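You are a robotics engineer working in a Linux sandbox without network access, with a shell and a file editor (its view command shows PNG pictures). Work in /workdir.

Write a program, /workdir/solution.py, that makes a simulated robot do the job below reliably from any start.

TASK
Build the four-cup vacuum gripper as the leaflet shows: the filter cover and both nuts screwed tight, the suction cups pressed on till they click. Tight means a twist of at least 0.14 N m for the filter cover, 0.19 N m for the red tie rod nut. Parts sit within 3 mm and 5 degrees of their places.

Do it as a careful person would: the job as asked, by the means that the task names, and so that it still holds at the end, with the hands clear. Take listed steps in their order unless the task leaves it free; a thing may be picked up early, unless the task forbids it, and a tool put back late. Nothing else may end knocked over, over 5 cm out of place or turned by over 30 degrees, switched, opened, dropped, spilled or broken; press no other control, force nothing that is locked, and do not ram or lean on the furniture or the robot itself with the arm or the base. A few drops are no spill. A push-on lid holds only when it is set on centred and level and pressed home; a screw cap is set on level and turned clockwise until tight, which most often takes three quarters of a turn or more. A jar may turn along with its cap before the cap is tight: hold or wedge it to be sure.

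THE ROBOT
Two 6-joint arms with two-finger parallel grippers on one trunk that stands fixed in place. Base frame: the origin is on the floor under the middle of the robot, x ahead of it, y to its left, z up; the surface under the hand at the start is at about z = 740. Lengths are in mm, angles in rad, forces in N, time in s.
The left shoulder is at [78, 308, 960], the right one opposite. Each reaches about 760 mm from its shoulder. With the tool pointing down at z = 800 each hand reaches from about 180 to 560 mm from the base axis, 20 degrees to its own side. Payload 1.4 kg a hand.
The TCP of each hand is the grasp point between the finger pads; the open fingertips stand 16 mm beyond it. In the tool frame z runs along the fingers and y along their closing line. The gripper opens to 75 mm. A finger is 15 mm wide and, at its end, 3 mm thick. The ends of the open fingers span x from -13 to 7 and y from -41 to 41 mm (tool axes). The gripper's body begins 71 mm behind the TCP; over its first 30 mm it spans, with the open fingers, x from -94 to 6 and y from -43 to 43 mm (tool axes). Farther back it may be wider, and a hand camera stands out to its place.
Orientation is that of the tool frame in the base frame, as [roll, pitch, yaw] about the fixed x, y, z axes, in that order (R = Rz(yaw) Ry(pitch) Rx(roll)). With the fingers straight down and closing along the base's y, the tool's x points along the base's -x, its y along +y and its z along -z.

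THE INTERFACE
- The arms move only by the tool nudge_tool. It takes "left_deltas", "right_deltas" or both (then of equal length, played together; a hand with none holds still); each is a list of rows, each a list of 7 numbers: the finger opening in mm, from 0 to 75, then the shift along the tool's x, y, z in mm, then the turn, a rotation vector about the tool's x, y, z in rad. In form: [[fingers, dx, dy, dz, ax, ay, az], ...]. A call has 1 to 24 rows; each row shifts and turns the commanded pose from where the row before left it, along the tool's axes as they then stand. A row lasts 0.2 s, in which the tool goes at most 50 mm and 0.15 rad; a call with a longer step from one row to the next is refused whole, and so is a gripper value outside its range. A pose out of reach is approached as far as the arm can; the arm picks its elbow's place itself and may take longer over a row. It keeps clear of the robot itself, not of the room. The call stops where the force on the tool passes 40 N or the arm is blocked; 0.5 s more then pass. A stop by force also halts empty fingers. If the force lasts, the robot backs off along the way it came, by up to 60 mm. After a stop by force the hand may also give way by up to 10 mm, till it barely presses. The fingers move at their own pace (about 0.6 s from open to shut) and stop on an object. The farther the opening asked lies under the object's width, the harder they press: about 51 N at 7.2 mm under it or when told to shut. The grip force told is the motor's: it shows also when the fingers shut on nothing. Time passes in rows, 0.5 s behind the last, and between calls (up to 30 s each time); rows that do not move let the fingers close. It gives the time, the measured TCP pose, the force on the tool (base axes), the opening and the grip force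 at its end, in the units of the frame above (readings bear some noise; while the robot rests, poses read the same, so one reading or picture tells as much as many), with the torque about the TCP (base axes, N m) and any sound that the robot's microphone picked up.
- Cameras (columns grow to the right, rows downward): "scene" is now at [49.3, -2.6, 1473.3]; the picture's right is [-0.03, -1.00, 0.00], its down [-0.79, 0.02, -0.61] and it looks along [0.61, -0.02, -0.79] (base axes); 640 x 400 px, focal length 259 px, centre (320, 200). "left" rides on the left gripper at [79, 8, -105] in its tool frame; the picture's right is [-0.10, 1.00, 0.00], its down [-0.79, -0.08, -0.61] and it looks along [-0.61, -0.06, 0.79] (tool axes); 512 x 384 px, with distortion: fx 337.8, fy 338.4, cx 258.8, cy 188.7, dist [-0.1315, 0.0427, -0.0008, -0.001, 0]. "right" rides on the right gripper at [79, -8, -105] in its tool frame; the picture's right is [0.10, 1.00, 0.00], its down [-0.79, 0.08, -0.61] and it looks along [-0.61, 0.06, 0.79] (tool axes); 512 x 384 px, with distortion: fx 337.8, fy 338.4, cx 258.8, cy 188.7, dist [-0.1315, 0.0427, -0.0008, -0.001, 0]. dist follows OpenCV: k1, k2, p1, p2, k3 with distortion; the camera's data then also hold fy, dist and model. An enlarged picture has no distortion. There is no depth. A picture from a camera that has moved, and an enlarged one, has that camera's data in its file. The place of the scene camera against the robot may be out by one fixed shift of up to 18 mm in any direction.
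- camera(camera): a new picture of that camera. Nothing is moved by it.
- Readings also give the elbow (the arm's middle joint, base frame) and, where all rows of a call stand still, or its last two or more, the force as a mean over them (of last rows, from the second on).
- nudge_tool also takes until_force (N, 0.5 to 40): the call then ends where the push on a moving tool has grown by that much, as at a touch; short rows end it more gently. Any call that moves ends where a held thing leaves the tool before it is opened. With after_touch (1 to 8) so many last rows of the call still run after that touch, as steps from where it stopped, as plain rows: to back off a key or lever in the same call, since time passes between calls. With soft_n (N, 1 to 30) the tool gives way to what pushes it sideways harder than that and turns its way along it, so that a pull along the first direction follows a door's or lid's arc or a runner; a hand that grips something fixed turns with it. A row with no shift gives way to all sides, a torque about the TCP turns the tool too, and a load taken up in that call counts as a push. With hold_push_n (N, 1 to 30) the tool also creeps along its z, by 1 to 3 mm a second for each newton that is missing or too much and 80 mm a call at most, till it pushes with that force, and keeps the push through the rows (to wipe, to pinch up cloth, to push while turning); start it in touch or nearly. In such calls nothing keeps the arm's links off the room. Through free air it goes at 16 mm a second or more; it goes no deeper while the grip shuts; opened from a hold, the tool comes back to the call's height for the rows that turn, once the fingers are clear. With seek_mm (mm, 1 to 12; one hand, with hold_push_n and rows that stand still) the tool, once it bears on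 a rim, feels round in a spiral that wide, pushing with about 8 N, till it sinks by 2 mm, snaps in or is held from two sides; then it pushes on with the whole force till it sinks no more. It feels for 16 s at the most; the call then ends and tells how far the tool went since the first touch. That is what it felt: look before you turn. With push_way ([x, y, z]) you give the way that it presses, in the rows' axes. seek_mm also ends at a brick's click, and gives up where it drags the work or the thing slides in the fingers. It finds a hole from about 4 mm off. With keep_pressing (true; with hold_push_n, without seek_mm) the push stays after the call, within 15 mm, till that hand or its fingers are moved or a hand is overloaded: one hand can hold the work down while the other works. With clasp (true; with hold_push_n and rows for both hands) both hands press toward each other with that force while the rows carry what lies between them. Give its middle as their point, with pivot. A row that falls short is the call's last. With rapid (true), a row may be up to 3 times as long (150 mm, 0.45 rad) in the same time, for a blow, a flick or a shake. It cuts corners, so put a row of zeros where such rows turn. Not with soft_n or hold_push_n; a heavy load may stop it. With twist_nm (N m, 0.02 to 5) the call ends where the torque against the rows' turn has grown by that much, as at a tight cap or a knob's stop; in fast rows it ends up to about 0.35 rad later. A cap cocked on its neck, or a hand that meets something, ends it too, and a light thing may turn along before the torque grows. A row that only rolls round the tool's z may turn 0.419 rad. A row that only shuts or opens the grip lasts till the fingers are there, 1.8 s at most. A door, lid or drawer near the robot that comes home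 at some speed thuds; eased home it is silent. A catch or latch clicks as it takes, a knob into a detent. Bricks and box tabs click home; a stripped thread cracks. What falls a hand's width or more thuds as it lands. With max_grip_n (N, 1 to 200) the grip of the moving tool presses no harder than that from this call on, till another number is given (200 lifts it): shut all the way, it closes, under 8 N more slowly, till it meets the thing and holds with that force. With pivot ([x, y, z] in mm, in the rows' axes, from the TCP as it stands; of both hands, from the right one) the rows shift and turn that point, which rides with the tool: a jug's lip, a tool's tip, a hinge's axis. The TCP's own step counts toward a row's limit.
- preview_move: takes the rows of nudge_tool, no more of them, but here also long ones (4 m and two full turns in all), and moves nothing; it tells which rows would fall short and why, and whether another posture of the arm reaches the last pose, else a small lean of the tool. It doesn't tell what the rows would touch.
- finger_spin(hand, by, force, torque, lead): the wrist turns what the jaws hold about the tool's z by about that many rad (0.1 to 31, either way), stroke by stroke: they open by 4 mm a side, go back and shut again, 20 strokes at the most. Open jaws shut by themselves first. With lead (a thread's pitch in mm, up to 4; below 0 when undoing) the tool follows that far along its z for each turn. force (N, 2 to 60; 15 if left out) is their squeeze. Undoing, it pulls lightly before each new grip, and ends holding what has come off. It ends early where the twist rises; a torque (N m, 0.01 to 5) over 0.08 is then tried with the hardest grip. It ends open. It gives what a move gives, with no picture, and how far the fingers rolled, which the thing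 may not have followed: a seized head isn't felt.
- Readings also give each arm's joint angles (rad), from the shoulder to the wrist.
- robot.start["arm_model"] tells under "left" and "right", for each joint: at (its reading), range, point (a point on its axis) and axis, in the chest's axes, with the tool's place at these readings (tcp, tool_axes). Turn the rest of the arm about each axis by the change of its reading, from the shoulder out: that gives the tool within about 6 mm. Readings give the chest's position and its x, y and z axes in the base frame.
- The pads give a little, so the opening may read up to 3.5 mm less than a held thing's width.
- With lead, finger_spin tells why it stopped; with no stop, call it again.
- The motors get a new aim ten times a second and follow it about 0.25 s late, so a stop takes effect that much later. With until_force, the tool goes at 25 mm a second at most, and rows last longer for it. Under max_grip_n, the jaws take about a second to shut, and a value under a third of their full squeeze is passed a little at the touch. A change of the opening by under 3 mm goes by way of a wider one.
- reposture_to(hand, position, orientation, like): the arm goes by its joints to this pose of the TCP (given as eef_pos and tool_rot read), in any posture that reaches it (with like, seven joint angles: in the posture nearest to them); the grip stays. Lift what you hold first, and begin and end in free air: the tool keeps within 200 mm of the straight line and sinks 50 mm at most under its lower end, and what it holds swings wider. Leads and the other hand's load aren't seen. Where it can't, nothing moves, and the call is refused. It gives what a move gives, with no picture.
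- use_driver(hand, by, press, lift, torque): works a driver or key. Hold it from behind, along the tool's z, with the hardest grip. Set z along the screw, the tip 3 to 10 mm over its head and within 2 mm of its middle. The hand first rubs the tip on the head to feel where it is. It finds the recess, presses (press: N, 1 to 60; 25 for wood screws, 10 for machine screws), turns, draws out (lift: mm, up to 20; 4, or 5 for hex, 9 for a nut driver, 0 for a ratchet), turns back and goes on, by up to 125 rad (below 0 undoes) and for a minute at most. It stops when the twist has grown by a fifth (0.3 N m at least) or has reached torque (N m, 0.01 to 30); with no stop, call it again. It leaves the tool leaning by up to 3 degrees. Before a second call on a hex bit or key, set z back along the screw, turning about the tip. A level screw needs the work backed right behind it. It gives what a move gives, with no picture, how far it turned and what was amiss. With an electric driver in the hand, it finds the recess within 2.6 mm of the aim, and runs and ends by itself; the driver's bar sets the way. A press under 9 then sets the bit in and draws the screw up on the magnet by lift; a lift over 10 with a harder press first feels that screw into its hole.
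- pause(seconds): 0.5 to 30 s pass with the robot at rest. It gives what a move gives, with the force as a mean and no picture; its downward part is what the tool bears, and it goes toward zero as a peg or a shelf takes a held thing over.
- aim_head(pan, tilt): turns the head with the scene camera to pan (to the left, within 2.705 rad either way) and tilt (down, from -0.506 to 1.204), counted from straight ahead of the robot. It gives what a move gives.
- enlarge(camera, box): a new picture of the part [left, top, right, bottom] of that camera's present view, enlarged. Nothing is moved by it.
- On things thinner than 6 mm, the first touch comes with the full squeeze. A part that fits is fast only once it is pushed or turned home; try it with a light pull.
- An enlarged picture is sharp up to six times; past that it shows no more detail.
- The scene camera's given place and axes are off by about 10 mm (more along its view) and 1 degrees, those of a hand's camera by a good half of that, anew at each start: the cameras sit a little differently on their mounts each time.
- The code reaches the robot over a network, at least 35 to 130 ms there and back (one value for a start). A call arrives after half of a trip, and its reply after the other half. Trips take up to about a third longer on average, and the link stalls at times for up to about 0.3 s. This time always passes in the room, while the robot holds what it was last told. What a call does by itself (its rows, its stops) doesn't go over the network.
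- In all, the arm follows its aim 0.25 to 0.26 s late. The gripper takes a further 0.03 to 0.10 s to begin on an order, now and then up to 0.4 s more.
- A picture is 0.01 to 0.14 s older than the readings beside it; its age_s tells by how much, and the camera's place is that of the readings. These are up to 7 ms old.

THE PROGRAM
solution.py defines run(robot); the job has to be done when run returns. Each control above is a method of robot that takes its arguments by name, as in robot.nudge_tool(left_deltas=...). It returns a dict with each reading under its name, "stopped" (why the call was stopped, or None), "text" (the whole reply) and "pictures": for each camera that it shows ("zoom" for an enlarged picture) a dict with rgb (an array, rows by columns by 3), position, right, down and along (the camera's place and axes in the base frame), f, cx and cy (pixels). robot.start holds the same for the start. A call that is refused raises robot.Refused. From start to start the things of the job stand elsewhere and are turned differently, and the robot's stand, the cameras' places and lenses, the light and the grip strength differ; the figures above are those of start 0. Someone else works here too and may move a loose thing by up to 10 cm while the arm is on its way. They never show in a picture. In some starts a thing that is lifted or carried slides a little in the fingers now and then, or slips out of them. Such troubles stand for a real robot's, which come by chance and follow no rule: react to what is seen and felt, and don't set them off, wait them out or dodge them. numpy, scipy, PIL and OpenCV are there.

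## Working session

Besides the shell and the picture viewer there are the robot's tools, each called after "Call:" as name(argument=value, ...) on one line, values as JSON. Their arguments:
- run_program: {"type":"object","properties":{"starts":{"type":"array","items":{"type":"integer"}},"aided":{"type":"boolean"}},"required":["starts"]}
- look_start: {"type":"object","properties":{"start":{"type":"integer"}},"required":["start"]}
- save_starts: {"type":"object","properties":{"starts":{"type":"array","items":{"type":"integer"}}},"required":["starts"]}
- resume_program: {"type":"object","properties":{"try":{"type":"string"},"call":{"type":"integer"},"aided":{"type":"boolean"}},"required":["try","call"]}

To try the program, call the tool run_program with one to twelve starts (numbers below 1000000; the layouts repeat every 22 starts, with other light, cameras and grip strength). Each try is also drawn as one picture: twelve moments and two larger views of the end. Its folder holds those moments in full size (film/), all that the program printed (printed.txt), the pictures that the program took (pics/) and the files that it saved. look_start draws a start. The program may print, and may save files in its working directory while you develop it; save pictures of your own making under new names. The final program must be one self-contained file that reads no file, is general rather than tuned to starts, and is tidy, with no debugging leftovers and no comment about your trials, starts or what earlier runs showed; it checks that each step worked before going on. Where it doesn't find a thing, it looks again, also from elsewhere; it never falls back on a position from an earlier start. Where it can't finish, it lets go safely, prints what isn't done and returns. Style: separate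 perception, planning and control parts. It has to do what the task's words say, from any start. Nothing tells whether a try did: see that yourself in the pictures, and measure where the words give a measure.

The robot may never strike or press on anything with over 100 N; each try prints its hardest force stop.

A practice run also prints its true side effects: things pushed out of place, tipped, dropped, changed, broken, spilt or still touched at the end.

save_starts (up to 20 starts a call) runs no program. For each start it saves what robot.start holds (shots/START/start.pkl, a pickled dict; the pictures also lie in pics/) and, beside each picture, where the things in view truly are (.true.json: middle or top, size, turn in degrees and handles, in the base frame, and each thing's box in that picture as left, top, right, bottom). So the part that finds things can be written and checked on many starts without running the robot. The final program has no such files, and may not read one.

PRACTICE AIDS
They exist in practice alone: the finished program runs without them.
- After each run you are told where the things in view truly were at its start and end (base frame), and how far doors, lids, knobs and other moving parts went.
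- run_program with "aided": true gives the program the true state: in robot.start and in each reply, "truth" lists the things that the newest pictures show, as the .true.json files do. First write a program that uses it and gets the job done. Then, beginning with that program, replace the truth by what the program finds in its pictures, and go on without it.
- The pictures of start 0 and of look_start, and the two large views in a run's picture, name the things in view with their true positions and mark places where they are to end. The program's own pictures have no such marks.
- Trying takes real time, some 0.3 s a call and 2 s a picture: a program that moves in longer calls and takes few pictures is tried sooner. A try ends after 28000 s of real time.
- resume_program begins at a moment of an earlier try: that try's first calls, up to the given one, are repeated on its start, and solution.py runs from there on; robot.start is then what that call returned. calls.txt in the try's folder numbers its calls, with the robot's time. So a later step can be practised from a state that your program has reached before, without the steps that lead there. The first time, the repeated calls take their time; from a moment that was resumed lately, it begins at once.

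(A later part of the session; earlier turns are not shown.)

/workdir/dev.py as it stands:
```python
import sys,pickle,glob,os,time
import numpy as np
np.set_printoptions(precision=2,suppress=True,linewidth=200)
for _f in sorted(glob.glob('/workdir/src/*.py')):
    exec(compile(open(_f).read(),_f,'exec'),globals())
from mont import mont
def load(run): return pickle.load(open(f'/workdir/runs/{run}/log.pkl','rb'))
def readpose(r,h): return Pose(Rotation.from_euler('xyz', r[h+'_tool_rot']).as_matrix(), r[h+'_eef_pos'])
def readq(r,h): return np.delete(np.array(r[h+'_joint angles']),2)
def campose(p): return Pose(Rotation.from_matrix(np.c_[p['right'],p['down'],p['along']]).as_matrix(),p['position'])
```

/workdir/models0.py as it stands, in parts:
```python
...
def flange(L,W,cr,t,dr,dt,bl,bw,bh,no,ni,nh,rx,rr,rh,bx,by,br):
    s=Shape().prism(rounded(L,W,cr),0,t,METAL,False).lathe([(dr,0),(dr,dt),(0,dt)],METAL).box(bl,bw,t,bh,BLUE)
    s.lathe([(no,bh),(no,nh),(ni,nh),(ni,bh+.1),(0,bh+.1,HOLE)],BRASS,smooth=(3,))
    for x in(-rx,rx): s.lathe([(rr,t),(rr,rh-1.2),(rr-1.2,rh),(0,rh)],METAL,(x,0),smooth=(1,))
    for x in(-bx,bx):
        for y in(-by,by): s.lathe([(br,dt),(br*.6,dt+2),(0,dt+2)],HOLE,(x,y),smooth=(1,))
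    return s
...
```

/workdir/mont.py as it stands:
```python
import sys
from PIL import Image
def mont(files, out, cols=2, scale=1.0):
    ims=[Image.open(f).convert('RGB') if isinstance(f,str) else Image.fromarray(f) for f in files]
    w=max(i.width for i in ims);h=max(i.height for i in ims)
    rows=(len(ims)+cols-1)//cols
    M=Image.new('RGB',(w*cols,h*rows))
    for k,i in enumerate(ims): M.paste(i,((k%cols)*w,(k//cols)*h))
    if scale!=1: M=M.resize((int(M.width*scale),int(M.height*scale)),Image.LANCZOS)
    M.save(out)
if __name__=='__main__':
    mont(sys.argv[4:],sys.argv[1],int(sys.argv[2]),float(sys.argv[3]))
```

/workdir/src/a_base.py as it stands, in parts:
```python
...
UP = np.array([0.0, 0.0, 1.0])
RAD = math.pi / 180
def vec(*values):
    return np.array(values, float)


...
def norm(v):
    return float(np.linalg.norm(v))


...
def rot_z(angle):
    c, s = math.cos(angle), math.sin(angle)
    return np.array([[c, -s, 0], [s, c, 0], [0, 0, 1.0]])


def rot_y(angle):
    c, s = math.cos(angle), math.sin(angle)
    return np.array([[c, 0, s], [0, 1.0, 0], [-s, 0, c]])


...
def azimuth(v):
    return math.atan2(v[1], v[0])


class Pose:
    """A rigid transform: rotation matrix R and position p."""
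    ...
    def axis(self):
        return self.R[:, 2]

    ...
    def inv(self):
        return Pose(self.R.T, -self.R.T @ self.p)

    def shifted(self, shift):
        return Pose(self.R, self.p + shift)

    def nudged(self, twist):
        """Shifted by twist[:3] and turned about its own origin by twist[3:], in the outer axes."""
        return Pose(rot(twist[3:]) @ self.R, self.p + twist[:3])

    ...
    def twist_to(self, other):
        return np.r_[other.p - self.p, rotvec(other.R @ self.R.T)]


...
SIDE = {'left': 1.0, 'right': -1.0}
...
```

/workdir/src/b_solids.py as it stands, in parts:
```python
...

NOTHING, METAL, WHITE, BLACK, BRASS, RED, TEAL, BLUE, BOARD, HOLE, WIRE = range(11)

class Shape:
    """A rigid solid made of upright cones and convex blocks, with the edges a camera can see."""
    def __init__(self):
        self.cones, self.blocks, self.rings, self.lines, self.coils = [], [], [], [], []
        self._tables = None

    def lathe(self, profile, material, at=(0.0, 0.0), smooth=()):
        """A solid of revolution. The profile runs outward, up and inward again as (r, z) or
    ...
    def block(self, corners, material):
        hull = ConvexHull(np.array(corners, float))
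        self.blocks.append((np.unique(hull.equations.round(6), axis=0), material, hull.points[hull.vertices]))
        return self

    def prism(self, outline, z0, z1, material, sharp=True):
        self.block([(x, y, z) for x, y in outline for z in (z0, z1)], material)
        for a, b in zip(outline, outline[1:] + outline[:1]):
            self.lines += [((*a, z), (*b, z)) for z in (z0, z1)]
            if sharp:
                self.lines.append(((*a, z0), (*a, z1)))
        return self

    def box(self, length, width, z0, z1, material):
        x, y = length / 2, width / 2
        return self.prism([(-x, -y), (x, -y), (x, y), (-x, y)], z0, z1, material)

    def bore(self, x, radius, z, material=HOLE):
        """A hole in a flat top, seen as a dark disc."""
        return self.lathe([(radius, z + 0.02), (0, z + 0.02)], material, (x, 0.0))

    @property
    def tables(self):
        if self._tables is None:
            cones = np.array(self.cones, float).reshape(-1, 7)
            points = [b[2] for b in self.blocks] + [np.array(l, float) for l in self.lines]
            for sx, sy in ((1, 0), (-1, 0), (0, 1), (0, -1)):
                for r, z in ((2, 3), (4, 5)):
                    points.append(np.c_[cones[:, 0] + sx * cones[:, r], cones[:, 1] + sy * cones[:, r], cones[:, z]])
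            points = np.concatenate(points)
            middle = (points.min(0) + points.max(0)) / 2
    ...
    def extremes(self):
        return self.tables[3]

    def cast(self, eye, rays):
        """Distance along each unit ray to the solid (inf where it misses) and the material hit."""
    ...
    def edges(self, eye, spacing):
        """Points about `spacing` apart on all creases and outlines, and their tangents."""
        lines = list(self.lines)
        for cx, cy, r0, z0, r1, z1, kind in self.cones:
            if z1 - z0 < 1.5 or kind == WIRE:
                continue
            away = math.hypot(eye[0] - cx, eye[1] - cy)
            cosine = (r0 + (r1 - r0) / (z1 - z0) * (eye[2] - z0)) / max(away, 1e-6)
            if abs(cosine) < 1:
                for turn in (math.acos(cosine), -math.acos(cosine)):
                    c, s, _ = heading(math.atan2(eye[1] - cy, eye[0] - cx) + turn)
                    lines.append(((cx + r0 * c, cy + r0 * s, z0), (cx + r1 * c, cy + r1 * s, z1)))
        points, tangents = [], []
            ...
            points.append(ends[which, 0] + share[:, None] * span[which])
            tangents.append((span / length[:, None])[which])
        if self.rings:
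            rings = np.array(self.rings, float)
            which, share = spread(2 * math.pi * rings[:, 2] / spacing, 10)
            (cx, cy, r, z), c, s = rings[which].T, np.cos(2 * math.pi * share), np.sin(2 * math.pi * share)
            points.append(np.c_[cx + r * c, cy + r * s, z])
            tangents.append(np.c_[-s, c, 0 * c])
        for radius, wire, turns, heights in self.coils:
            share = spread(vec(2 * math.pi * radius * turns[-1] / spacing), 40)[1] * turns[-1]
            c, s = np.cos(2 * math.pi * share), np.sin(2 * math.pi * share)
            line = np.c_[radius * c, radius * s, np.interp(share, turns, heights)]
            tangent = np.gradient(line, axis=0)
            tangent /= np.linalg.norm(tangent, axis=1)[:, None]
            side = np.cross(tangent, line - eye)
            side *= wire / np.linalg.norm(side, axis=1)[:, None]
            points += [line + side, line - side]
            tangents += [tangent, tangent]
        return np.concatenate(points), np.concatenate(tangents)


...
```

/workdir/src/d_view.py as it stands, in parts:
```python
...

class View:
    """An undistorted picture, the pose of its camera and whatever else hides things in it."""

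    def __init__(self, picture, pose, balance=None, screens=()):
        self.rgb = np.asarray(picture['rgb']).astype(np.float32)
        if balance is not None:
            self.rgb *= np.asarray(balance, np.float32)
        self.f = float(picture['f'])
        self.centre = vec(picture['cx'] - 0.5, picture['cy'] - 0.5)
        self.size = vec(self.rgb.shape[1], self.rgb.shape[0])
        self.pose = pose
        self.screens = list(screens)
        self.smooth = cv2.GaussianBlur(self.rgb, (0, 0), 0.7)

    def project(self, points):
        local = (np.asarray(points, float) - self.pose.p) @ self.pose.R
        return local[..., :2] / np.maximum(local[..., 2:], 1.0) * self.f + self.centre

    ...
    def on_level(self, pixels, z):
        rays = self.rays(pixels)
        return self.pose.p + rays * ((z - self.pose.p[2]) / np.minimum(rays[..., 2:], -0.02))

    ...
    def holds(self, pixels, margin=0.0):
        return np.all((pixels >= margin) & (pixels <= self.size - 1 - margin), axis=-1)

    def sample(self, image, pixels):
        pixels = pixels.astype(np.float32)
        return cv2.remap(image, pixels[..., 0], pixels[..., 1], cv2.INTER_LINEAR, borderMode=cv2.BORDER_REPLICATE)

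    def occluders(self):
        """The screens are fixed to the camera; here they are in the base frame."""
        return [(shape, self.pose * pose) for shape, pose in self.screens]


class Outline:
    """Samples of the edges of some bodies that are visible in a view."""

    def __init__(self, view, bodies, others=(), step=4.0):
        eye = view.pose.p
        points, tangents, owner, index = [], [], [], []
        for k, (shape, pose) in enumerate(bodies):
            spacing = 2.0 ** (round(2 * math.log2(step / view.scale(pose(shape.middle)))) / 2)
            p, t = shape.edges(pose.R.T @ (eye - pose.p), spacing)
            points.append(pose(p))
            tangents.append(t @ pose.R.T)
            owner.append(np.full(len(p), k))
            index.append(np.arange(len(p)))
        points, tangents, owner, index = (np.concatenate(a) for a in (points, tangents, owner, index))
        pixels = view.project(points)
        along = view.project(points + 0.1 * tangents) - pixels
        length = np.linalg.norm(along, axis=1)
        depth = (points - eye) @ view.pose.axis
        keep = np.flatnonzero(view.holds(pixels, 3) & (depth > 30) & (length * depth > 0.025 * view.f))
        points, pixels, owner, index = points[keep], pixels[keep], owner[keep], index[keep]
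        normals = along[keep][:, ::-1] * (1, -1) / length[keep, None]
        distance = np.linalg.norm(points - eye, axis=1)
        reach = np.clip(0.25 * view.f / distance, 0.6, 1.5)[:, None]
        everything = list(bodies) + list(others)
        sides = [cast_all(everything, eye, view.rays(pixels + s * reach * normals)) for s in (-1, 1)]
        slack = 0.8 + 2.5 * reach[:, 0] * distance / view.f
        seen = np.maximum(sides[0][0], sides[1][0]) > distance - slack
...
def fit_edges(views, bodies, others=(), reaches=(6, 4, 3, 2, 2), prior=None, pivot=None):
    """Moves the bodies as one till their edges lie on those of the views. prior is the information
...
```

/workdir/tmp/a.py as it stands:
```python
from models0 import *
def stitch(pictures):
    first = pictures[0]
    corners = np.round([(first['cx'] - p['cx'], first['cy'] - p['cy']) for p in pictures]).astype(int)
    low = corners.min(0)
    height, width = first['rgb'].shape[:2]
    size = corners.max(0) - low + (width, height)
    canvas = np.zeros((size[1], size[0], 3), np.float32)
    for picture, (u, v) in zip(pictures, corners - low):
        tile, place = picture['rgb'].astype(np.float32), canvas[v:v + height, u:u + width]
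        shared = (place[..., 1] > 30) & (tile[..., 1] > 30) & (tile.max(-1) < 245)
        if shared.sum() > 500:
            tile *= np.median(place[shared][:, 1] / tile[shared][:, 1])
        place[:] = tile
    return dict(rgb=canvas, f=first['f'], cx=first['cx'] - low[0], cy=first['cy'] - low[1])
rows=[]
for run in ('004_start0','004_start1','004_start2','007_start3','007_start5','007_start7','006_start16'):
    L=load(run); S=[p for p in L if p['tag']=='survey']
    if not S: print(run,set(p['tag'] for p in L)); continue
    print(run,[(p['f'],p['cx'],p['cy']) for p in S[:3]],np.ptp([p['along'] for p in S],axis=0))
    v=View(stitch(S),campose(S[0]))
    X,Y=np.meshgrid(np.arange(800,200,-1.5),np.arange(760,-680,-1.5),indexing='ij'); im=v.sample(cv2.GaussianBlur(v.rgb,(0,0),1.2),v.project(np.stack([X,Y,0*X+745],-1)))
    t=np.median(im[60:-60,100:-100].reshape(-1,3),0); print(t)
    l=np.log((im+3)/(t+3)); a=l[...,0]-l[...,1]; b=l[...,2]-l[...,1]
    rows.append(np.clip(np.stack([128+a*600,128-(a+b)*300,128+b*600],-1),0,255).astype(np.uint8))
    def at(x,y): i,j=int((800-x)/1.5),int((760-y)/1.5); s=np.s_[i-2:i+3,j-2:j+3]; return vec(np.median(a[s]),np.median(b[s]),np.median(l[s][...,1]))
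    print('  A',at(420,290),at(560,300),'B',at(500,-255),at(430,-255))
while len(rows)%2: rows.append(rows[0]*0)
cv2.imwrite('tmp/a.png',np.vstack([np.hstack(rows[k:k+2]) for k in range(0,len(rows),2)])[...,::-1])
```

View /workdir/tmp/a.png

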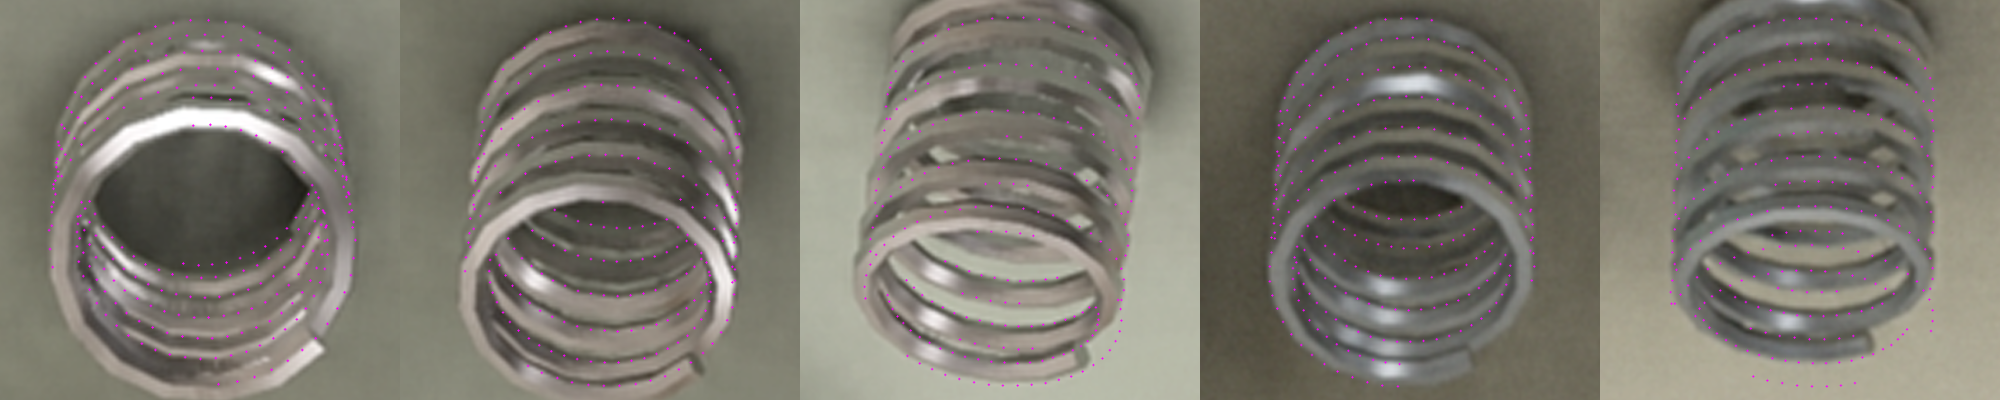

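```bash
cd /workdir; python3 - <<'EOF'
s=open('src/b_solids.py').read()
s=s.replace("NOTHING, METAL, WHITE, BLACK, BRASS, RED, TEAL, BLUE, BOARD, HOLE, WIRE = range(11)","NOTHING, GREEN, BEIGE, METAL, MIRROR, WIRE, WHITE, HOLE, BLACK, BRASS, RED, TEAL, BLUE = range(13)")
s=s.replace("self.cones, self.blocks, self.rings, self.lines, self.coils = [], [], [], [], []","self.cones, self.blocks, self.rings, self.lines = [], [], [], []")
s=s.replace("if z1 - z0 < 1.5 or kind == WIRE:","if z1 - z0 < 1.5:").replace("for cx, cy, r0, z0, r1, z1, kind in self.cones:","for cx, cy, r0, z0, r1, z1, _ in self.cones:")
i=s.index("        for radius, wire, turns, heights in self.coils:"); j=s.index("        return np.concatenate(points), np.concatenate(tangents)")
s=s[:i]+s[j:]
s=s.replace('''    @property
    def tables(self):''','''    def join(self, other, shift):
        x, y, z = shift
        self.cones += [tuple(np.add(cone, (x, y, 0, z, 0, z, 0))) for cone in other.cones]
        self.rings += [tuple(np.add(ring, (x, y, 0, z))) for ring in other.rings]
        self.lines += [np.add(line, shift) for line in other.lines]
        for _, material, corners in other.blocks:
            self.block(corners + shift, material)
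        return self

    @property
    def tables(self):''')
open('src/b_solids.py','w').write(s)
EOF
cat > src/c_parts.py <<'EOF'


# ======================================================================================
# The kit: its parts, its two boards, the places of the leaflet, and the robot's hand
# ======================================================================================

TABLE_Z = 740.0
ROD_X, ROD_TOP, STATIONS = 80.0, 112.0, (-40.0, 40.0, -120.0, 120.0)
BOARD_SIZE, BOARD_TOP = vec(280, 240), 8.0


class Kind:
    """A sort of thing. A round part has its foot at the origin and its axis along z; `waist` is the
    (z, height above the ground, tilt) of the point that it rests about when it lies on its side."""

    def __init__(self, name, shape, material, waist=None, reversible=False):
        self.name, self.shape, self.material, self.waist, self.reversible = name, shape, material, waist, reversible
        self.height = float(shape.extremes[:, 2].max())
        self.girth = float(shape.extremes[:, 1].max())

    @property
    def round(self):
        return self.waist is not None

    def upright(self, spot, yaw=0.0):
        return Pose(rot_z(yaw), spot)

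    def inverted(self, spot):
        return Pose(rot_y(math.pi), spot + self.height * UP)

    def lying(self, spot, yaw):
        z, height, tilt = self.waist
        R = rot_z(yaw) @ rot_y(tilt * RAD)
        return Pose(R, spot + height * UP - z * R[:, 2])


def flange_shape():
    corners = [(sx * 90 + 10 * math.cos(a), sy * 14 + 10 * math.sin(a))
               for k, (sx, sy) in enumerate(((1, 1), (-1, 1), (-1, -1), (1, -1)))
               for a in np.linspace(k, k + 1, 4) * math.pi / 2]
    shape = Shape().prism(corners, 0, 12, METAL, sharp=False).lathe([(52, 0), (52, 11.5), (0, 11.5)], METAL)
    shape.box(70, 38, 12, 28, BLUE)
    shape.lathe([(12, 28), (12, 35), (9.3, 35), (9.3, 28.1), (0, 28.1, HOLE)], BRASS, smooth=(3,))
    for x in (-ROD_X, ROD_X):
        shape.lathe([(4, 12), (4, ROD_TOP - 1.2), (2.8, ROD_TOP), (0, ROD_TOP)], MIRROR, (x, 0), smooth=(1,))
    for at in itertools.product((-25, 25), (-35, 35)):
        shape.lathe([(3.5, 11.5), (2.1, 13.5), (0, 13.5)], HOLE, at, smooth=(1,))
    return shape


def carrier_shape():
    shape = Shape().box(270, 32, 0, 12, BLACK)
    for x in (-ROD_X, ROD_X):
        shape.lathe([(11, 12), (11, 36), (4.5, 36), (0, 36)], BLACK, (x, 0))
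    for x in STATIONS:
        shape.lathe([(6.5, 12), (6.5, 18), (4.8, 18), (4.8, 12.1), (0, 12.1, HOLE)], BRASS, (x, 0), smooth=(3,))
    return shape


def keeper_shape():
    shape = Shape().box(270, 28, 0, 8, METAL)
    for x in (-ROD_X, ROD_X) + STATIONS:
        shape.bore(x, 6.5 if x in STATIONS else 4.5, 8)
    return shape


def board_shape(material, pegs, sockets=()):
    shape = Shape().box(*BOARD_SIZE, 0, BOARD_TOP, material)
    for x, y, radius, top in pegs:
        shape.lathe([(radius, BOARD_TOP), (radius, top), (0, top)], METAL, (x, y))
    for at in sockets:
        shape.lathe([(9.5, BOARD_TOP), (9.5, 26), (4.5, 26), (0, 26, HOLE)], METAL, at)
    return shape


PEG_ROWS = (-87, -29, 29, 87)
BOARDS = [Kind('green board', board_shape(GREEN, [(100, -80, 3.3, 22), (40, -80, 3.3, 22), (-20, -80, 3.3, 18)]), GREEN),
          Kind('beige board', board_shape(BEIGE, [(35, y, 6, 13) for y in PEG_ROWS] + [(-30, y, 3, 14) for y in PEG_ROWS]
                                          + [(-92, y, 3.3, 18) for y in (-40, 40)], [(100, y) for y in PEG_ROWS]), BEIGE)]
FLANGE = Kind('flange', flange_shape(), BLUE)
CARRIER = Kind('carrier bar', carrier_shape(), BLACK)
KEEPER = Kind('keeper bar', keeper_shape(), METAL)
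FILTER = Kind('filter element', Shape().lathe(
    [(0, 0, HOLE), (3.7, 0, HOLE), (7.5, 0), (7.5, 2), (8.1, 2), (8.1, 24), (7.5, 24), (7.5, 26), (3.7, 26), (0, 26, HOLE)],
    WHITE, smooth=(3, 4, 5, 6)), WHITE, (13, 8.2, 90), reversible=True)
COVER = Kind('filter cover', Shape().lathe(
    [(0, 0), (12.4, 0, HOLE), (15, 0), (15, 2), (15.6, 2), (15.6, 19), (15, 19), (15, 20.5), (12.7, 23.5), (0, 23.5)],
    BRASS, smooth=(3, 4, 6, 7)), BRASS, (11, 15.6, 90))
SPACER = Kind('spacer', Shape().lathe(
    [(0, 0), (4.5, 0, HOLE), (10.8, 0), (10.8, 44, MIRROR), (5.7, 44), (4.5, 42.8), (0, 42.8, HOLE)],
    METAL), METAL, (22, 10.8, 90), reversible=True)
SPRING = Kind('spring', Shape().lathe(
    [(7.1, 0.6), (8.7, 0.6), (8.7, 19.2), (7.1, 19.2), (7.1, 0.6)], WIRE, smooth=(0, 4)), WIRE, (10, 8.7, 90), reversible=True)
PLUNGER = Kind('plunger', Shape().lathe(
    [(0, 0), (2.8, 0, MIRROR), (4, 1.2, MIRROR), (4, 32, MIRROR), (10, 32), (10, 37), (6, 37), (6, 51.3), (4.8, 52.5),
     (3.5, 52.5), (3.5, 59.3), (2.3, 60.5), (0, 60.5)], BRASS), BRASS, (34.5, 10.2, 85))
NUT = Kind('nut', Shape().lathe(
    [(0, 0), (4.3, 0, HOLE), (9.5, 0), (9.5, 3), (8, 3), (8, 18), (12.6, 18), (12.6, 31), (0, 31)], RED), RED, (19, 12.6, 85))
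CUP = Kind('suction cup', Shape().lathe(
    [(0, 0), (3.7, 0, HOLE), (8, 0), (8, 9), (13, 13.5), (8.5, 17.5), (16, 23), (16, 24), (0, 21)],
    TEAL, smooth=(5,)), TEAL, (13.5, 12.3, 71))


class Slot:
    """The place of one part, in the frame of the flange."""

    def __init__(self, kind, x, z):
        self.kind, self.at = kind, vec(x, 0, z)


STEPS = [[Slot(FILTER, 0, 22)],
         [Slot(COVER, 0, 28)],
         [Slot(SPACER, x, 12) for x in (-ROD_X, ROD_X)],
         [Slot(CARRIER, 0, 56)],
         [Slot(SPRING, x, 68) for x in STATIONS],
         [Slot(PLUNGER, x, 56) for x in STATIONS],
         [Slot(KEEPER, 0, 93)],
         [Slot(NUT, x, 100) for x in (-ROD_X, ROD_X)],
         [Slot(CUP, x, 107.5) for x in STATIONS]]

# Sections through a finger, in the tool frame: z, near x, far x, thickness, and how far the inner
# face falls back at the near and at the far edge.
FINGER = [(16, 6, -6.7, 2.8, 0, 0), (-11, 6.1, -28.9, 7.6, 0, 0.7), (-44.5, 6.3, -60.6, 21.7, 2, 3.2),
          (-52, 7, -96, 27, 2.5, 4), (-72, 7, -96, 27, 2.5, 4)]


def nominal_mount(hand):
    s = SIDE[hand]
    axes = np.array([[-0.097 * s, 0.995, 0], [-0.787, -0.077 * s, -0.612], [-0.609, -0.06 * s, 0.791]])
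    return Pose(Rotation.from_matrix(axes.T).as_matrix(), (79, 8 * s, -105))


def finger_shape(opening, sections=3, margin=0.0):
    """Both fingers in the tool frame, with those of their edges that stand out in the hand's picture."""
    shape = Shape()
    for side in (-1, 1):
        corners = [[(x, side * (opening / 2 + y), z + margin)
                    for x, y in ((near + margin, inner - margin), (near + margin, thick + margin),
                                 (far - margin, thick + margin), (far - margin, back - margin))]
                   for z, near, far, thick, inner, back in FINGER[:sections]]
        for a, b in zip(corners, corners[1:]):
            shape.block(a + b, BLACK)
            shape.lines += [(a[1], b[1]), (a[3], b[3])]
        shape.lines += [(corners[0][0], corners[0][1]), (corners[0][0], corners[0][3])]
    return shape


def hand_shape(opening, margin):
    """All of the hand that hides things from its camera."""
    rack = list(itertools.product((-96, 9 + margin), (-70, 70), (-56 + margin, -90)))
    return finger_shape(opening, len(FINGER), margin).block(rack, BLACK)
EOF
cat > src/e_find.py <<'EOF'


# ======================================================================================
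# Perception: finding things by their colours and outlines
# ======================================================================================

# Colours are log(red / green) and log(blue / green), counted from the colour of the table.
GROUND_COLOUR = {NOTHING: (0, 0), GREEN: (-0.085, -0.085), BEIGE: (0.125, -0.07)}
GREY_COLOUR = vec(0.075, 0.085)
HUES = {BRASS: (0.28, -0.96), RED: (1, 0.03), TEAL: (-1, 0.08), BLUE: (-0.7, 0.7)}
GREYS = (METAL, MIRROR, WIRE, WHITE)
EDGE_WORTH = 3.0


def ramp(value, low, high):
    return np.clip((value - low) / (high - low), 0, 1)


def pixel_grid(low, high):
    return np.stack(np.meshgrid(np.arange(low[0], high[0]), np.arange(low[1], high[1])), axis=-1).astype(float)


def window(image, low, high):
    """A rectangle cut from an image, filled with zeros where it lies outside."""
    cut = np.zeros((high[1] - low[1], high[0] - low[0]), np.float32)
    (u0, v0), (u1, v1) = np.maximum(low, 0), np.minimum(high, image.shape[::-1])
    if u1 > u0 and v1 > v0:
        cut[v0 - low[1]:v1 - low[1], u0 - low[0]:u1 - low[0]] = image[v0:v1, u0:u1]
    return cut


def chroma(rgb):
    level = np.log(rgb + 6)
    return level[..., ::2] - level[..., 1:2]


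def silhouette(view, shape, pose):
    """The materials that a body shows in a view, and the first and last pixel of their box."""
    reach = np.array(list(itertools.product(*zip(shape.extremes.min(0), shape.extremes.max(0)))))
    corners = view.project(pose(reach))
    low = np.clip(np.floor(corners.min(0)) - 1, -60, view.size + 58).astype(int)
    high = np.clip(np.ceil(corners.max(0)) + 2, low + 2, view.size + 60).astype(int)
    rays = view.rays(pixel_grid(low, high))
    material = shape.cast(pose.inv()(view.pose.p), rays.reshape(-1, 3) @ pose.R)[1]
    return material.reshape(rays.shape[:2]), low, high


class Evidence:
    """For each material, how much each pixel of a view speaks for a yet unknown thing made of it."""

    def __init__(self, view, known=(), blind=None):
        self.view = view
        self.known = np.zeros(view.rgb.shape[:2], int)
        self.open = (view.rgb.max(-1) > 0) & ~view.glare
        if blind is not None:
            self.open &= ~blind
        for shape, pose in known:
            self.paint(shape, pose)
        for shape, pose in view.occluders():
            self.open &= ~self.covered(shape, pose)
        ground = np.zeros(self.known.shape + (2,), np.float32)
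        for material, colour in GROUND_COLOUR.items():
            ground[self.known == material] = colour
        colour = chroma(view.rgb)
        bare = self.open & (self.known <= BEIGE) & (np.linalg.norm(colour - ground, axis=-1) < 0.06)
        bright = np.log(view.rgb[..., 1] + 6)
        if bare.sum() > 200:
            colour -= np.median((colour - ground)[bare], axis=0)
        self.bright = bright - np.median(bright[bare if bare.sum() > 200 else ...])
        self.likeness = self.likenesses(colour, ground)
        self.edges = self.edge_field(colour)
        self.maps = {}

    def likenesses(self, colour, ground):
        strength = np.linalg.norm(colour, axis=-1) + 1e-6
        like = {m: ramp(strength, 0.2, 0.45) * ramp(colour @ hue / strength, 0.8, 0.92) for m, hue in HUES.items()}
        toward = GREY_COLOUR - ground
        greyness = ((colour - ground) * toward).sum(-1) / (toward ** 2).sum(-1) * (strength < 0.25)
        greyness *= ramp(colour[..., 1], -0.06, -0.02)
        like[BLACK] = ramp(-self.bright, 0.7, 1.1) * (strength < 0.3)
        like[METAL] = like[WHITE] = ramp(greyness, 0.2, 0.6) * (1 - like[BLACK])
        like[MIRROR] = like[WIRE] = ramp(greyness, 0.12, 0.45)
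        for material in (GREEN, BEIGE):
            like[material] = ramp(np.linalg.norm(colour - GROUND_COLOUR[material], axis=-1), 0.07, 0.04)
        return like

    def edge_field(self, colour):
        """Edge strength times the cosine and the sine of twice the direction across the edge."""
        layers = np.dstack([self.bright, 1.5 * np.clip(colour, -0.3, 0.3)]).astype(np.float32)
        gx, gy = cv2.Sobel(layers, -1, 1, 0) / 4, cv2.Sobel(layers, -1, 0, 1) / 4
        field = np.dstack([(gx * gx - gy * gy).sum(-1), 2 * (gx * gy).sum(-1)])
        return field / (np.linalg.norm(field, axis=-1, keepdims=True) + 0.12 ** 2)

    def covered(self, shape, pose):
        material, low, _ = silhouette(self.view, shape, pose)
        return window(material, -low, self.view.size.astype(int) - low) > 0

    def paint(self, shape, pose):
        """Enters a body as known."""
        material, low, _ = silhouette(self.view, shape, pose)
        material = window(material, -low, self.view.size.astype(int) - low).astype(int)
        self.known = np.where((material > BEIGE) | (self.known == NOTHING), material, self.known)
        self.maps = {}

    def near(self, materials):
        return cv2.dilate(np.isin(self.known, materials).astype(np.uint8), np.ones((3, 3))) > 0

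    def of(self, material):
        if material not in self.maps:
            taken = self.near(range(METAL, BLUE + 1))
            if material in ('cos', 'sin'):
                worth = self.edges[..., int(material == 'sin')] * np.where(taken, 0.3, 1.0)
            else:
                like = self.likeness[material] * ~self.near(GREYS + (HOLE,) if material in GREYS else [material])
                doubt = {MIRROR: 0.05, WIRE: 0.5}.get(material, 1.0)
                worth = like - (1 - like) * np.where(taken, 0.15, 1.0) * doubt
            self.maps[material] = (worth * (self.open | (material in ('cos', 'sin')))).astype(np.float32)
        return self.maps[material]

    def blobs(self, material, least):
        """Middle pixel and area (mm2) of each patch of a material that nothing known explains, largest first."""
        mask = cv2.morphologyEx((self.of(material) > 0.2).astype(np.uint8), cv2.MORPH_CLOSE, np.ones((3, 3)))
        _, _, stats, middles = cv2.connectedComponentsWithStats(mask)
        found = [(middle, stat[cv2.CC_STAT_AREA] / self.view.scale(self.view.on_level(middle, TABLE_Z + 20)) ** 2)
                 for stat, middle in zip(stats[1:], middles[1:]) if stat[cv2.CC_STAT_AREA] > 3]
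        return sorted((blob for blob in found if blob[1] > least), key=lambda blob: -blob[1])

    def match(self, shape, pose, reach):
        """Slides a body on its level by up to `reach`: the best worth (mm2), its share of the greatest
        possible worth, and the pose that has it."""
        view, middle = self.view, pose(shape.middle)
        scale = view.scale(middle)
        material, low, high = silhouette(view, shape, pose)
        layers = {m: (material == m).astype(np.float32) for m in np.unique(material) if m not in (NOTHING, HOLE)}
        outline = Outline(view, [(shape, pose)], step=1.5, margin=-58)
        if not layers or not len(outline):
            return 0.0, 0.0, pose
        greatest = sum(layer.sum() for layer in layers.values()) + len(outline) * 1.5 * EDGE_WORTH * scale
        u, v = np.clip(np.round(outline.pixels).astype(int) - low, 0, high - low - 1).T
        nx, ny = outline.normals.T
        for name, value in (('cos', nx * nx - ny * ny), ('sin', 2 * nx * ny)):
            layers[name] = np.zeros(material.shape, np.float32)
            np.add.at(layers[name], (v, u), value * 1.5 * EDGE_WORTH * scale)
        steps = math.ceil(reach * scale)
        worth = sum(cv2.matchTemplate(window(self.of(m), low - steps, high + steps), layer, cv2.TM_CCORR)
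                    for m, layer in layers.items())
        _, best, _, where = cv2.minMaxLoc(worth)
        shift = view.on_level(view.project(middle) + where - steps, middle[2]) - middle
        return best / scale ** 2, best / greatest, pose.shifted(shift)


class Thing:
    """A thing of some kind at a pose in the base frame."""

    def __init__(self, kind, pose, shape=None):
        self.kind, self.pose, self.shape = kind, pose, shape or kind.shape

    @property
    def body(self):
        return self.shape, self.pose

    @property
    def middle(self):
        return self.pose(self.shape.middle)

    @property
    def lying(self):
        return abs(self.pose.axis[2]) < 0.7


def bodies_of(things):
    return [thing.body for thing in things]


def pose_prior(shift, turn, axes=np.eye(3)):
    """The information matrix for standard deviations along and about the given axes."""
    prior = np.zeros((6, 6))
    prior[:3, :3] = axes @ np.diag(np.ones(3) / np.square(shift)) @ axes.T
    prior[3:, 3:] = axes @ np.diag(np.ones(3) / np.square(turn)) @ axes.T
    return prior


def resting_prior(thing, height_error):
    """How far a thing that rests on something may be from a first guess of its pose."""
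    if thing.kind in (CARRIER, KEEPER):
        return pose_prior((8, 8, 6), (0.1, 0.07, 0.1), rot_z(thing.pose.yaw))
    if thing.lying:
        return pose_prior((5, 5, height_error + 0.5), (0.02, 0.08, 0.25), rot_z(azimuth(thing.pose.axis)))
    return pose_prior((5, 5, height_error), (0.01, 0.01, 0.1))


def ground_level(spot, boards):
    on_board = any(np.all(np.abs(board.pose.inv()(spot)[:2]) < BOARD_SIZE / 2) for board in boards)
    return TABLE_Z + BOARD_TOP * on_board


def resting_poses(kind, spot):
    poses = [kind.upright(spot)] + ([] if kind.reversible else [kind.inverted(spot)])
    return poses + [kind.lying(spot, k * math.pi / 8) for k in range(8 if kind.reversible else 16)]


def centred_on(view, pixel, shape, pose):
    middle = pose(shape.middle)
    return pose.shifted(view.on_level(pixel, middle[2]) - middle)


class Sighting:
    """A guess at a thing after it has been fitted to a view, and how well it explains that view."""

    def __init__(self, thing, view, evidence, others, height_error, reaches=(4, 3, 2, 2)):
        self.fit = fit_edges([view], [thing.body], others, reaches, resting_prior(thing, height_error))
        self.thing = Thing(thing.kind, self.fit.motion * thing.pose, thing.shape)
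        worth, self.share, _ = evidence.match(*self.thing.body, 0)
        length = self.fit.count * OUTLINE_STEP / view.scale(thing.middle)
        self.worth = worth + 2 * EDGE_WORTH * length * (self.fit.support - 0.45)


def explain_blob(view, evidence, pixel, kinds, known, boards, height_error):
    """The best sighting of a round part, of any of the kinds and in any resting pose, near a pixel."""
    level = ground_level(evidence.view.on_level(pixel, TABLE_Z + 20), boards)
    sightings = []
    for kind in kinds:
        tries = [evidence.match(kind.shape, centred_on(evidence.view, pixel, kind.shape, pose), 22)
                 for pose in resting_poses(kind, level * UP)]
        tries = sorted(tries[:2], key=lambda t: -t[0]) + sorted(tries[2:], key=lambda t: -t[0])[:2]
        for worth, _, pose in tries:
            if worth < 0.6 * max(t[0] for t in tries):
                continue
            seen = evidence.view.project(pose(kind.shape.middle))
            for ground in (TABLE_Z, TABLE_Z + BOARD_TOP):
                thing = Thing(kind, centred_on(evidence.view, seen, kind.shape, pose.shifted((ground - level) * UP)))
                if ground_level(thing.middle, boards) == ground:
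                    sightings.append(Sighting(thing, view, evidence, known, height_error))
    return max(sightings, key=lambda s: s.worth, default=None)


def find_round_parts(view, evidence, kinds, known, boards, height_error):
    """Explains the coloured and the grey patches of a view one by one; the sightings, best first."""
    found, known = [], list(known)
    for material, least in ((TEAL, 60), (RED, 60), (BRASS, 50), (WIRE, 45)):
        suspects = [k for k in kinds if k.material == material or (material == WIRE and k.material in GREYS)]
        tried = []
        while suspects and len(tried) < 16:
            fresh = [pixel for pixel, _ in evidence.blobs(material, least) if all(norm(pixel - t) > 3 for t in tried)]
            if not fresh:
                break
            tried.append(fresh[0])
            best = explain_blob(view, evidence, fresh[0], suspects, known, boards, height_error)
            if best and best.share > 0.15 and best.worth > 100:
                found.append(best)
                known.append(best.thing.body)
                evidence.paint(*best.thing.body)
    return sorted(found, key=lambda s: -s.worth)


def find_large(evidence, thing, yaws, seeds=2):
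    """The best matching pose of a board, a bar or the flange at the largest patches of its material."""
    view, shape, tries = evidence.view, thing.shape, [(0.0, 0.0, None)]
    for pixel, _ in evidence.blobs(thing.kind.material, 300)[:seeds]:
        for yaw in yaws:
            pose = centred_on(view, pixel, shape, Pose(rot_z(yaw), thing.pose.p))
            tries.append(evidence.match(shape, pose, 70))
    pose = max(tries, key=lambda t: t[0])[2]
    if pose is None:
        return None
    tries = [evidence.match(shape, Pose(rot_z(turn * RAD) @ pose.R, pose.p), 12) for turn in (-3, -1.5, 0, 1.5, 3)]
    return Thing(thing.kind, max(tries, key=lambda t: t[0])[2], shape)


def level_camera(view, things):
    """The camera pose at which the given things lie flat on the table. Their poses are refined too."""
    fits = [fit_edges([view], [thing.body], bodies_of(t for t in things if t is not thing), (12, 10, 8, 6, 4, 3, 2, 2))
            for thing in things]
    seen = [(fit.motion * thing.pose, np.linalg.cholesky(fit.information + 1e-6 * np.eye(6)).T, thing)
            for fit, thing in zip(fits, things)]
    pivot = np.mean([thing.pose.p for thing in things], axis=0)

    def motion(x):
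        return Pose(None, pivot).nudged(vec(0, 0, x[0], x[1], x[2], 0)) * Pose(None, -pivot)

    def flat(x, k):
        return Pose(rot_z(x[5 + 3 * k]), (x[3 + 3 * k], x[4 + 3 * k], TABLE_Z))

    def misfit(x):
        middles = [Pose(None, thing.shape.middle) for thing in things]
        return np.concatenate([x[:3] / (30, 0.03, 0.03)] + [
            root @ (motion(x) * pose * middles[k]).twist_to(flat(x, k) * middles[k]) for k, (pose, root, _) in enumerate(seen)])

    x = least_squares(misfit, np.r_[0, 0, 0, [v for pose, _, _ in seen for v in (*pose.p[:2], pose.yaw)]],
                      x_scale='jac', loss='soft_l1').x
    for k, thing in enumerate(things):
        thing.pose = flat(x, k)
    return motion(x) * view.pose


def straight_border(points):
    """Slope and offset of the line x = slope * y + offset that most of the (x, y) points lie on, and these points."""
    ends = points[np.linspace(0, len(points) - 1, 14).astype(int)]
    lines = [np.polyfit((a[1], b[1]), (a[0], b[0]), 1) for a, b in itertools.combinations(ends, 2) if abs(a[1] - b[1]) > 40]
    close = max((np.abs(np.polyval(line, points[:, 1]) - points[:, 0]) < 4 for line in lines), key=np.sum)
    return np.polyfit(points[close, 1], points[close, 0], 1), points[close]


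class Furniture:
    """The table top and the leaflet that stands on it, as frames whose y axis runs along their front edge."""

    def __init__(self, view):
        x, y = np.meshgrid(np.arange(150.0, 900, 2), np.arange(-850.0, 850, 2), indexing='ij')
        ground = np.dstack([x, y, np.full(x.shape, TABLE_Z)])
        pixels = view.project(ground)
        rgb = view.sample(cv2.GaussianBlur(view.rgb, (0, 0), 1.5), pixels)
        seen = view.holds(pixels, 4) & (rgb[..., 1] > 0)
        lit = rgb[..., 1] > 0.45 * np.median(rgb[seen][:, 1])
        colour = chroma(rgb)
        top = seen & lit & ((colour.sum(-1) < 0.07) & (np.abs(colour).max(-1) < 0.16))
        top = self.largest(cv2.morphologyEx(top.astype(np.uint8), cv2.MORPH_OPEN, np.ones((5, 5))))
        self.table, _ = self.front_of(top & (np.abs(y) < 520), ground)
        across = self.table.inv()(ground[top])[:, 1]
        self.ends = np.percentile(across, 0.15), np.percentile(across, 99.85)
        paper = seen & ~top & (x > 580) & self.on_table(ground, 40)
        paper = self.largest(cv2.morphologyEx(paper.astype(np.uint8), cv2.MORPH_OPEN, np.ones((21, 41))))
        self.leaflet, self.leaflet_half = self.front_of(paper, ground) if paper.any() else (Pose(None, (2000, 0, 0)), 0)

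    @staticmethod
    def largest(mask):
        count, labels, stats, _ = cv2.connectedComponentsWithStats(mask)
        return labels == (1 + stats[1:, cv2.CC_STAT_AREA].argmax() if count > 1 else -1)

    @staticmethod
    def front_of(mask, ground):
        columns = np.flatnonzero(mask.any(0))
        line, points = straight_border(ground[mask.argmax(0)[columns], columns][:, :2])
        low, high = points[:, 1].min(), points[:, 1].max()
        middle = (low + high) / 2
        return Pose(rot_z(-math.atan(line[0])), (np.polyval(line, middle), middle, TABLE_Z)), (high - low) / 2

    def on_table(self, points, margin=0.0):
        local = self.table.inv()(points)
        return (local[..., 0] > margin) & (local[..., 1] > self.ends[0] + margin) & (local[..., 1] < self.ends[1] - margin)

    def blind_spots(self, view):
        """The pixels of a view that show neither the table top nor anything low that stands on it."""
        pixels = pixel_grid((0, 0), view.size.astype(int))
        ground = view.on_level(pixels, TABLE_Z)
        eye, local = self.leaflet.inv()(view.pose.p), self.leaflet.inv()(ground)
        share = eye[0] / np.minimum(eye[0] - local[..., 0], -1e-6)
        crossing = eye[1] + share * (local[..., 1] - eye[1])
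        beside = np.minimum(np.abs(crossing), np.abs(local[..., 1])) > self.leaflet_half + 25
        return ~self.on_table(ground, 1) | (ground[..., 0] > 900) | ((local[..., 0] > -3) & ~beside)
EOF
python3 - <<'EOF'
s=open('/workdir/src/d_view.py').read()
s=s.replace('''class View:''','''OUTLINE_STEP = 4.0


class View:''')
s=s.replace('''        self.rgb = np.asarray(picture['rgb']).astype(np.float32)
        if balance is not None:
            self.rgb *= np.asarray(balance, np.float32)
''','''        self.picture, self.balance = picture, balance
        self.rgb = np.asarray(picture['rgb'], np.float32) * np.asarray(balance, np.float32)
        self.glare = picture.get('glare', np.max(picture['rgb'], axis=-1) > 252)
''').replace("balance=None, screens=()","balance=(1, 1, 1), screens=()")
s=s.replace('''    def project(self, points):''','''    def reduced(self, factor):
        """The same view with so many times fewer pixels each way."""
        width, height = (self.size // factor).astype(int)

        def shrink(image):
            image = np.asarray(image, np.float32)[:height * factor, :width * factor]
            return cv2.resize(image, (width, height), interpolation=cv2.INTER_AREA)

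        picture = {key: self.picture[key] / factor for key in ('f', 'cx', 'cy')}
        picture.update(rgb=shrink(self.picture['rgb']), glare=shrink(self.glare) > 0.6)
        return View(picture, self.pose, self.balance, self.screens)

    def project(self, points):''')
s=s.replace("others=(), step=4.0):","others=(), step=OUTLINE_STEP, margin=3):").replace("view.holds(pixels, 3) & (depth","view.holds(pixels, margin) & (depth")
s=s.replace('''class Outline:''','''def stitch(pictures):
    """One picture from overlapping enlargements of a camera at rest, with their brightness evened out."""
    first = pictures[0]
    corners = np.round([(first['cx'] - p['cx'], first['cy'] - p['cy']) for p in pictures]).astype(int)
    low = corners.min(0)
    height, width = first['rgb'].shape[:2]
    size = corners.max(0) - low + (width, height)
    canvas, glare = np.zeros((size[1], size[0], 3), np.float32), np.zeros(size[::-1], bool)
    for picture, (u, v) in zip(pictures, corners - low):
        tile, place = picture['rgb'].astype(np.float32), np.s_[v:v + height, u:u + width]
        shared = (canvas[place][..., 1] > 30) & (tile[..., 1] > 30) & (tile.max(-1) < 250) & ~glare[place]
        glare[place] = tile.max(-1) > 252
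        if shared.sum() > 500:
            tile *= np.median(canvas[place][shared][:, 1] / tile[shared][:, 1])
        canvas[place] = tile
    return dict(rgb=canvas, glare=glare, f=first['f'], cx=first['cx'] - low[0], cy=first['cy'] - low[1])


def table_balance(view, ground):
    """The gains that make the table grey, from points most of which lie bare on it."""
    pixels = view.project(ground)
    u, v = pixels[view.holds(pixels, 2)].astype(int).T
    rgb = view.smooth[v, u] / view.balance
    usable = ~view.glare[v, u] & (rgb[:, 1] > 0.6 * np.percentile(rgb[:, 1], 75))
    ratios = np.log((rgb[usable] + 1) / (rgb[usable, 1:2] + 1))
    crowd = (np.linalg.norm(ratios[:, None] - ratios[None, ::5], axis=-1) < 0.025).sum(1)
    return np.exp(-np.median(ratios[np.linalg.norm(ratios - ratios[crowd.argmax()], axis=1) < 0.04], axis=0))


class Outline:''')
open('/workdir/src/d_view.py','w').write(s)
EOF
cat > tmp/det.py <<'EOF'
from dev import *
def draw(view,bodies,others=(),z=1,g=.8):
    im=(255*np.clip(view.rgb/np.percentile(view.rgb,99),0,1)**g).astype(np.uint8); im=cv2.resize(im,None,fx=z,fy=z,interpolation=cv2.INTER_CUBIC)
    o=Outline(view,bodies,others,3)
    for p in (o.pixels+.5)*z-.5: im[int(round(p[1])),int(round(p[0]))]=(255,0,255)
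    return im
out=[]
for run in sys.argv[1:]:
    t0=time.time(); L=load(run); S=[p for p in L if p['tag']=='survey']; pic=stitch(S)
    v=View(pic,campose(S[0])); G=np.array([(x,y,740) for x in range(280,700,15) for y in range(-600,700,15)],float)
    v=View(pic,v.pose,table_balance(v,G))
    fur=Furniture(v); lo=v.reduced(4); ev=Evidence(lo,[],fur.blind_spots(lo))
    boards=[find_large(ev,Thing(k,Pose(None,740*UP)),np.arange(-48,49,6)*RAD,1) for k in BOARDS]
    fl=find_large(ev,Thing(FLANGE,Pose(None,740*UP)),np.arange(0,180,6)*RAD,1)
    print(run,time.time()-t0,[(t.pose.p,round(t.pose.yaw/RAD,1)) for t in boards+[fl]])
    for k in range(2):
        C=level_camera(v,boards+[fl]); print(v.pose.twist_to(C)*[1,1,1,57,57,57]); v.pose=C
    print(time.time()-t0,[(t.pose.p,round(t.pose.yaw/RAD,1),round(fit_edges([v],[t.body],reaches=(2,)).support,2)) for t in boards+[fl]])
    fur=Furniture(v); print('table',fur.table.p,fur.table.yaw/RAD,fur.ends,'leaflet',fur.leaflet.p,fur.leaflet.yaw/RAD,fur.leaflet_half)
    known=bodies_of(boards+[fl]); lo=v.reduced(4); ev=Evidence(lo,known,fur.blind_spots(lo))
    for k in (CARRIER,KEEPER):
        t=find_large(ev,Thing(k,Pose(None,746*UP)),np.arange(0,180,6)*RAD); s=Sighting(t,v,ev,known,1,(10,8,6,4,3,2,2)); known.append(s.thing.body); ev.paint(*s.thing.body)
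        print(k.name,s.thing.middle,s.thing.pose.axis,'%.2f %.2f'%(s.share,s.fit.support),time.time()-t0)
    lo=v.reduced(2); ev=Evidence(lo,known,fur.blind_spots(lo))
    F=find_round_parts(v,ev,[FILTER,COVER,SPACER,SPRING,PLUNGER,NUT,CUP],known,boards,.5)
    for s in sorted(F,key=lambda s:s.thing.kind.name): print('  ',s.thing.kind.name,s.thing.middle.round(),'%.2f w %.0f sh %.2f su %.2f'%(s.thing.pose.axis[2],s.worth,s.share,s.fit.support))
    print(time.time()-t0)
    out.append(draw(v,known+[s.thing.body for s in F]))
w=max(o.shape[1] for o in out)
cv2.imwrite('tmp/a.png',np.vstack([np.pad(o,((0,0),(0,w-o.shape[1]),(0,0))) for o in out])[...,::-1])
EOF
./py tmp/det.py 007_start3 006_start16
```

```text
007_start3 1.9565389156341553 [(array([468.17, 346.04, 740.  ]), -1.5), (array([ 473.82, -257.2 ,  740.  ]), 0.0), (array([525.13,  45.83, 740.  ]), 90.0)]
[-8.32 -0.49  3.35  0.04 -0.66 -0.  ]
[ 0.    0.01  0.02 -0.    0.    0.  ]
2.580321788787842 [(array([476.87, 349.78, 740.  ]), -1.4, 0.75), (array([ 479.93, -261.18,  740.  ]), 0.0, 0.77), (array([529.84,  44.64, 740.  ]), 90.1, 0.72)]
table [279.28   1.   740.  ] 0.04773214319182987 (np.float64(-657.0285128207138), np.float64(742.560756320486)) leaflet [724.85  76.   740.  ] -0.5439250792086768 212.0
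carrier bar [479.35 432.06 769.04] [0.01 0.02 1.  ] 0.78 0.74 3.4795684814453125
keeper bar [387.19 262.12 750.65] [ 0.   -0.01  1.  ] 0.87 0.96 3.830831289291382
   filter cover [497. 184. 752.] 1.00 w 2141 sh 0.90 su 0.69
   nut [ 410. -436.  755.] 1.00 w 2093 sh 0.83 su 0.81
   nut [355. -44. 755.] 1.00 w 1776 sh 0.88 su 0.83
   plunger [ 511. -392.  770.] 1.00 w 1689 sh 0.51 su 0.78
   plunger [630. -56. 770.] 1.00 w 1567 sh 0.52 su 0.75
   plunger [613.  64. 770.] 1.00 w 1478 sh 0.53 su 0.72
   plunger [ 397. -256.  778.] 1.00 w 1395 sh 0.53 su 0.72
   spacer [523. 557. 762.] 1.00 w 1483 sh 0.50 su 0.72
   spacer [469. 438. 759.] -0.00 w 1109 sh 0.51 su 0.68
   spacer [679.  57. 762.] 1.00 w 1098 sh 0.39 su 0.77
   spacer [519. 731. 751.] 0.12 w 329 sh 0.20 su 0.42
   spring [ 347. -332.  758.] 1.00 w 933 sh 0.66 su 0.74
   spring [439. -94. 750.] 1.00 w 925 sh 0.62 su 0.75
   spring [ 415. -185.  758.] 1.00 w 914 sh 0.62 su 0.74
   spring [432. 549. 750.] 1.00 w 745 sh 0.58 su 0.57
   spring [281. -98. 750.] 1.00 w 713 sh 0.60 su 0.67
   suction cup [ 507. -200.  760.] 1.00 w 2339 sh 0.92 su 0.86
   suction cup [ 301. -288.  752.] 1.00 w 2136 sh 0.95 su 0.83
   suction cup [ 688. -240.  752.] 1.00 w 2061 sh 0.88 su 0.86
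   suction cup [ 676. -120.  752.] 1.00 w 1948 sh 0.85 su 0.84
7.070589542388916
006_start16 2.4905638694763184 [(array([467.09, 389.53, 740.  ]), -13.5), (array([ 424.27, -253.04,  740.  ]), 0.0), (array([404.8 ,  80.63, 740.  ]), 88.5)]
[-8.19 11.83 -8.61 -0.93 -0.65 -0.  ]
[-1.8   0.97 -1.63 -0.08 -0.14 -0.  ]
3.070030450820923 [(array([461.46, 385.15, 740.  ]), -12.1, 0.65), (array([ 423.73, -251.34,  740.  ]), -0.6, 0.76), (array([400.04,  80.12, 740.  ]), 89.8, 0.65)]
table [225.73 -25.   740.  ] -0.7991870153659857 (np.float64(-617.1333257899448), np.float64(782.264941356203)) leaflet [687.19  71.   740.  ] -9.167055569034147 189.0
carrier bar [512.37 522.67 763.77] [0.01 0.05 1.  ] 0.83 0.67 4.097761869430542
keeper bar [465.71 389.41 751.97] [-0.01 -0.01  1.  ] 0.76 0.89 4.462528944015503
   filter cover [533. 100. 752.] 1.00 w 1864 sh 0.85 su 0.66
   filter element [547. 258. 761.] 1.00 w 954 sh 0.74 su 0.80
   filter element [ 707. -155.  748.] -0.03 w 590 sh 0.48 su 0.58
   nut [434. -68. 755.] 1.00 w 1796 sh 0.87 su 0.82
   nut [275. 149. 755.] 1.00 w 1699 sh 0.87 su 0.84
   plunger [295. -25. 750.] 0.14 w 1521 sh 0.60 su 0.76
   plunger [ 571. -233.  770.] 1.00 w 1509 sh 0.53 su 0.76
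   plunger [371. -91. 750.] 0.01 w 1350 sh 0.53 su 0.79
   plunger [ 265. -402.  770.] 1.00 w 1232 sh 0.53 su 0.66
   spacer [610.  34. 762.] 1.00 w 1462 sh 0.53 su 0.78
   spacer [581. 433. 759.] -0.02 w 1323 sh 0.50 su 0.88
   spacer [510. 536. 751.] 0.03 w 1261 sh 0.62 su 0.71
   spacer [320. 206. 762.] 1.00 w 1074 sh 0.52 su 0.69
   spacer [548. 489. 751.] 0.01 w 969 sh 0.48 su 0.69
   spacer [ 793. -165.  751.] -0.03 w 916 sh 0.36 su 0.65
   spacer [473. 583. 751.] 0.03 w 906 sh 0.47 su 0.54
   spacer [447. 616. 751.] 0.03 w 822 sh 0.41 su 0.56
   spacer [ 758. -157.  751.] -0.04 w 698 sh 0.31 su 0.56
   spacer [ 675. -138.  751.] -0.03 w 577 sh 0.32 su 0.44
   spacer [470. 597. 751.] 0.01 w 381 sh 0.17 su 0.64
   spring [357. -51. 750.] 1.00 w 741 sh 0.54 su 0.77
   spring [ 488. -423.  750.] 1.00 w 731 sh 0.55 su 0.65
   suction cup [ 644. -230.  752.] 1.00 w 2321 sh 0.89 su 0.85
   suction cup [ 434. -432.  752.] 1.00 w 2158 sh 0.91 su 0.82
   suction cup [590. -63. 752.] 1.00 w 2157 sh 0.88 su 0.84
   suction cup [ 351. -419.  752.] 1.00 w 2067 sh 0.93 su 0.81
9.808779239654541
```

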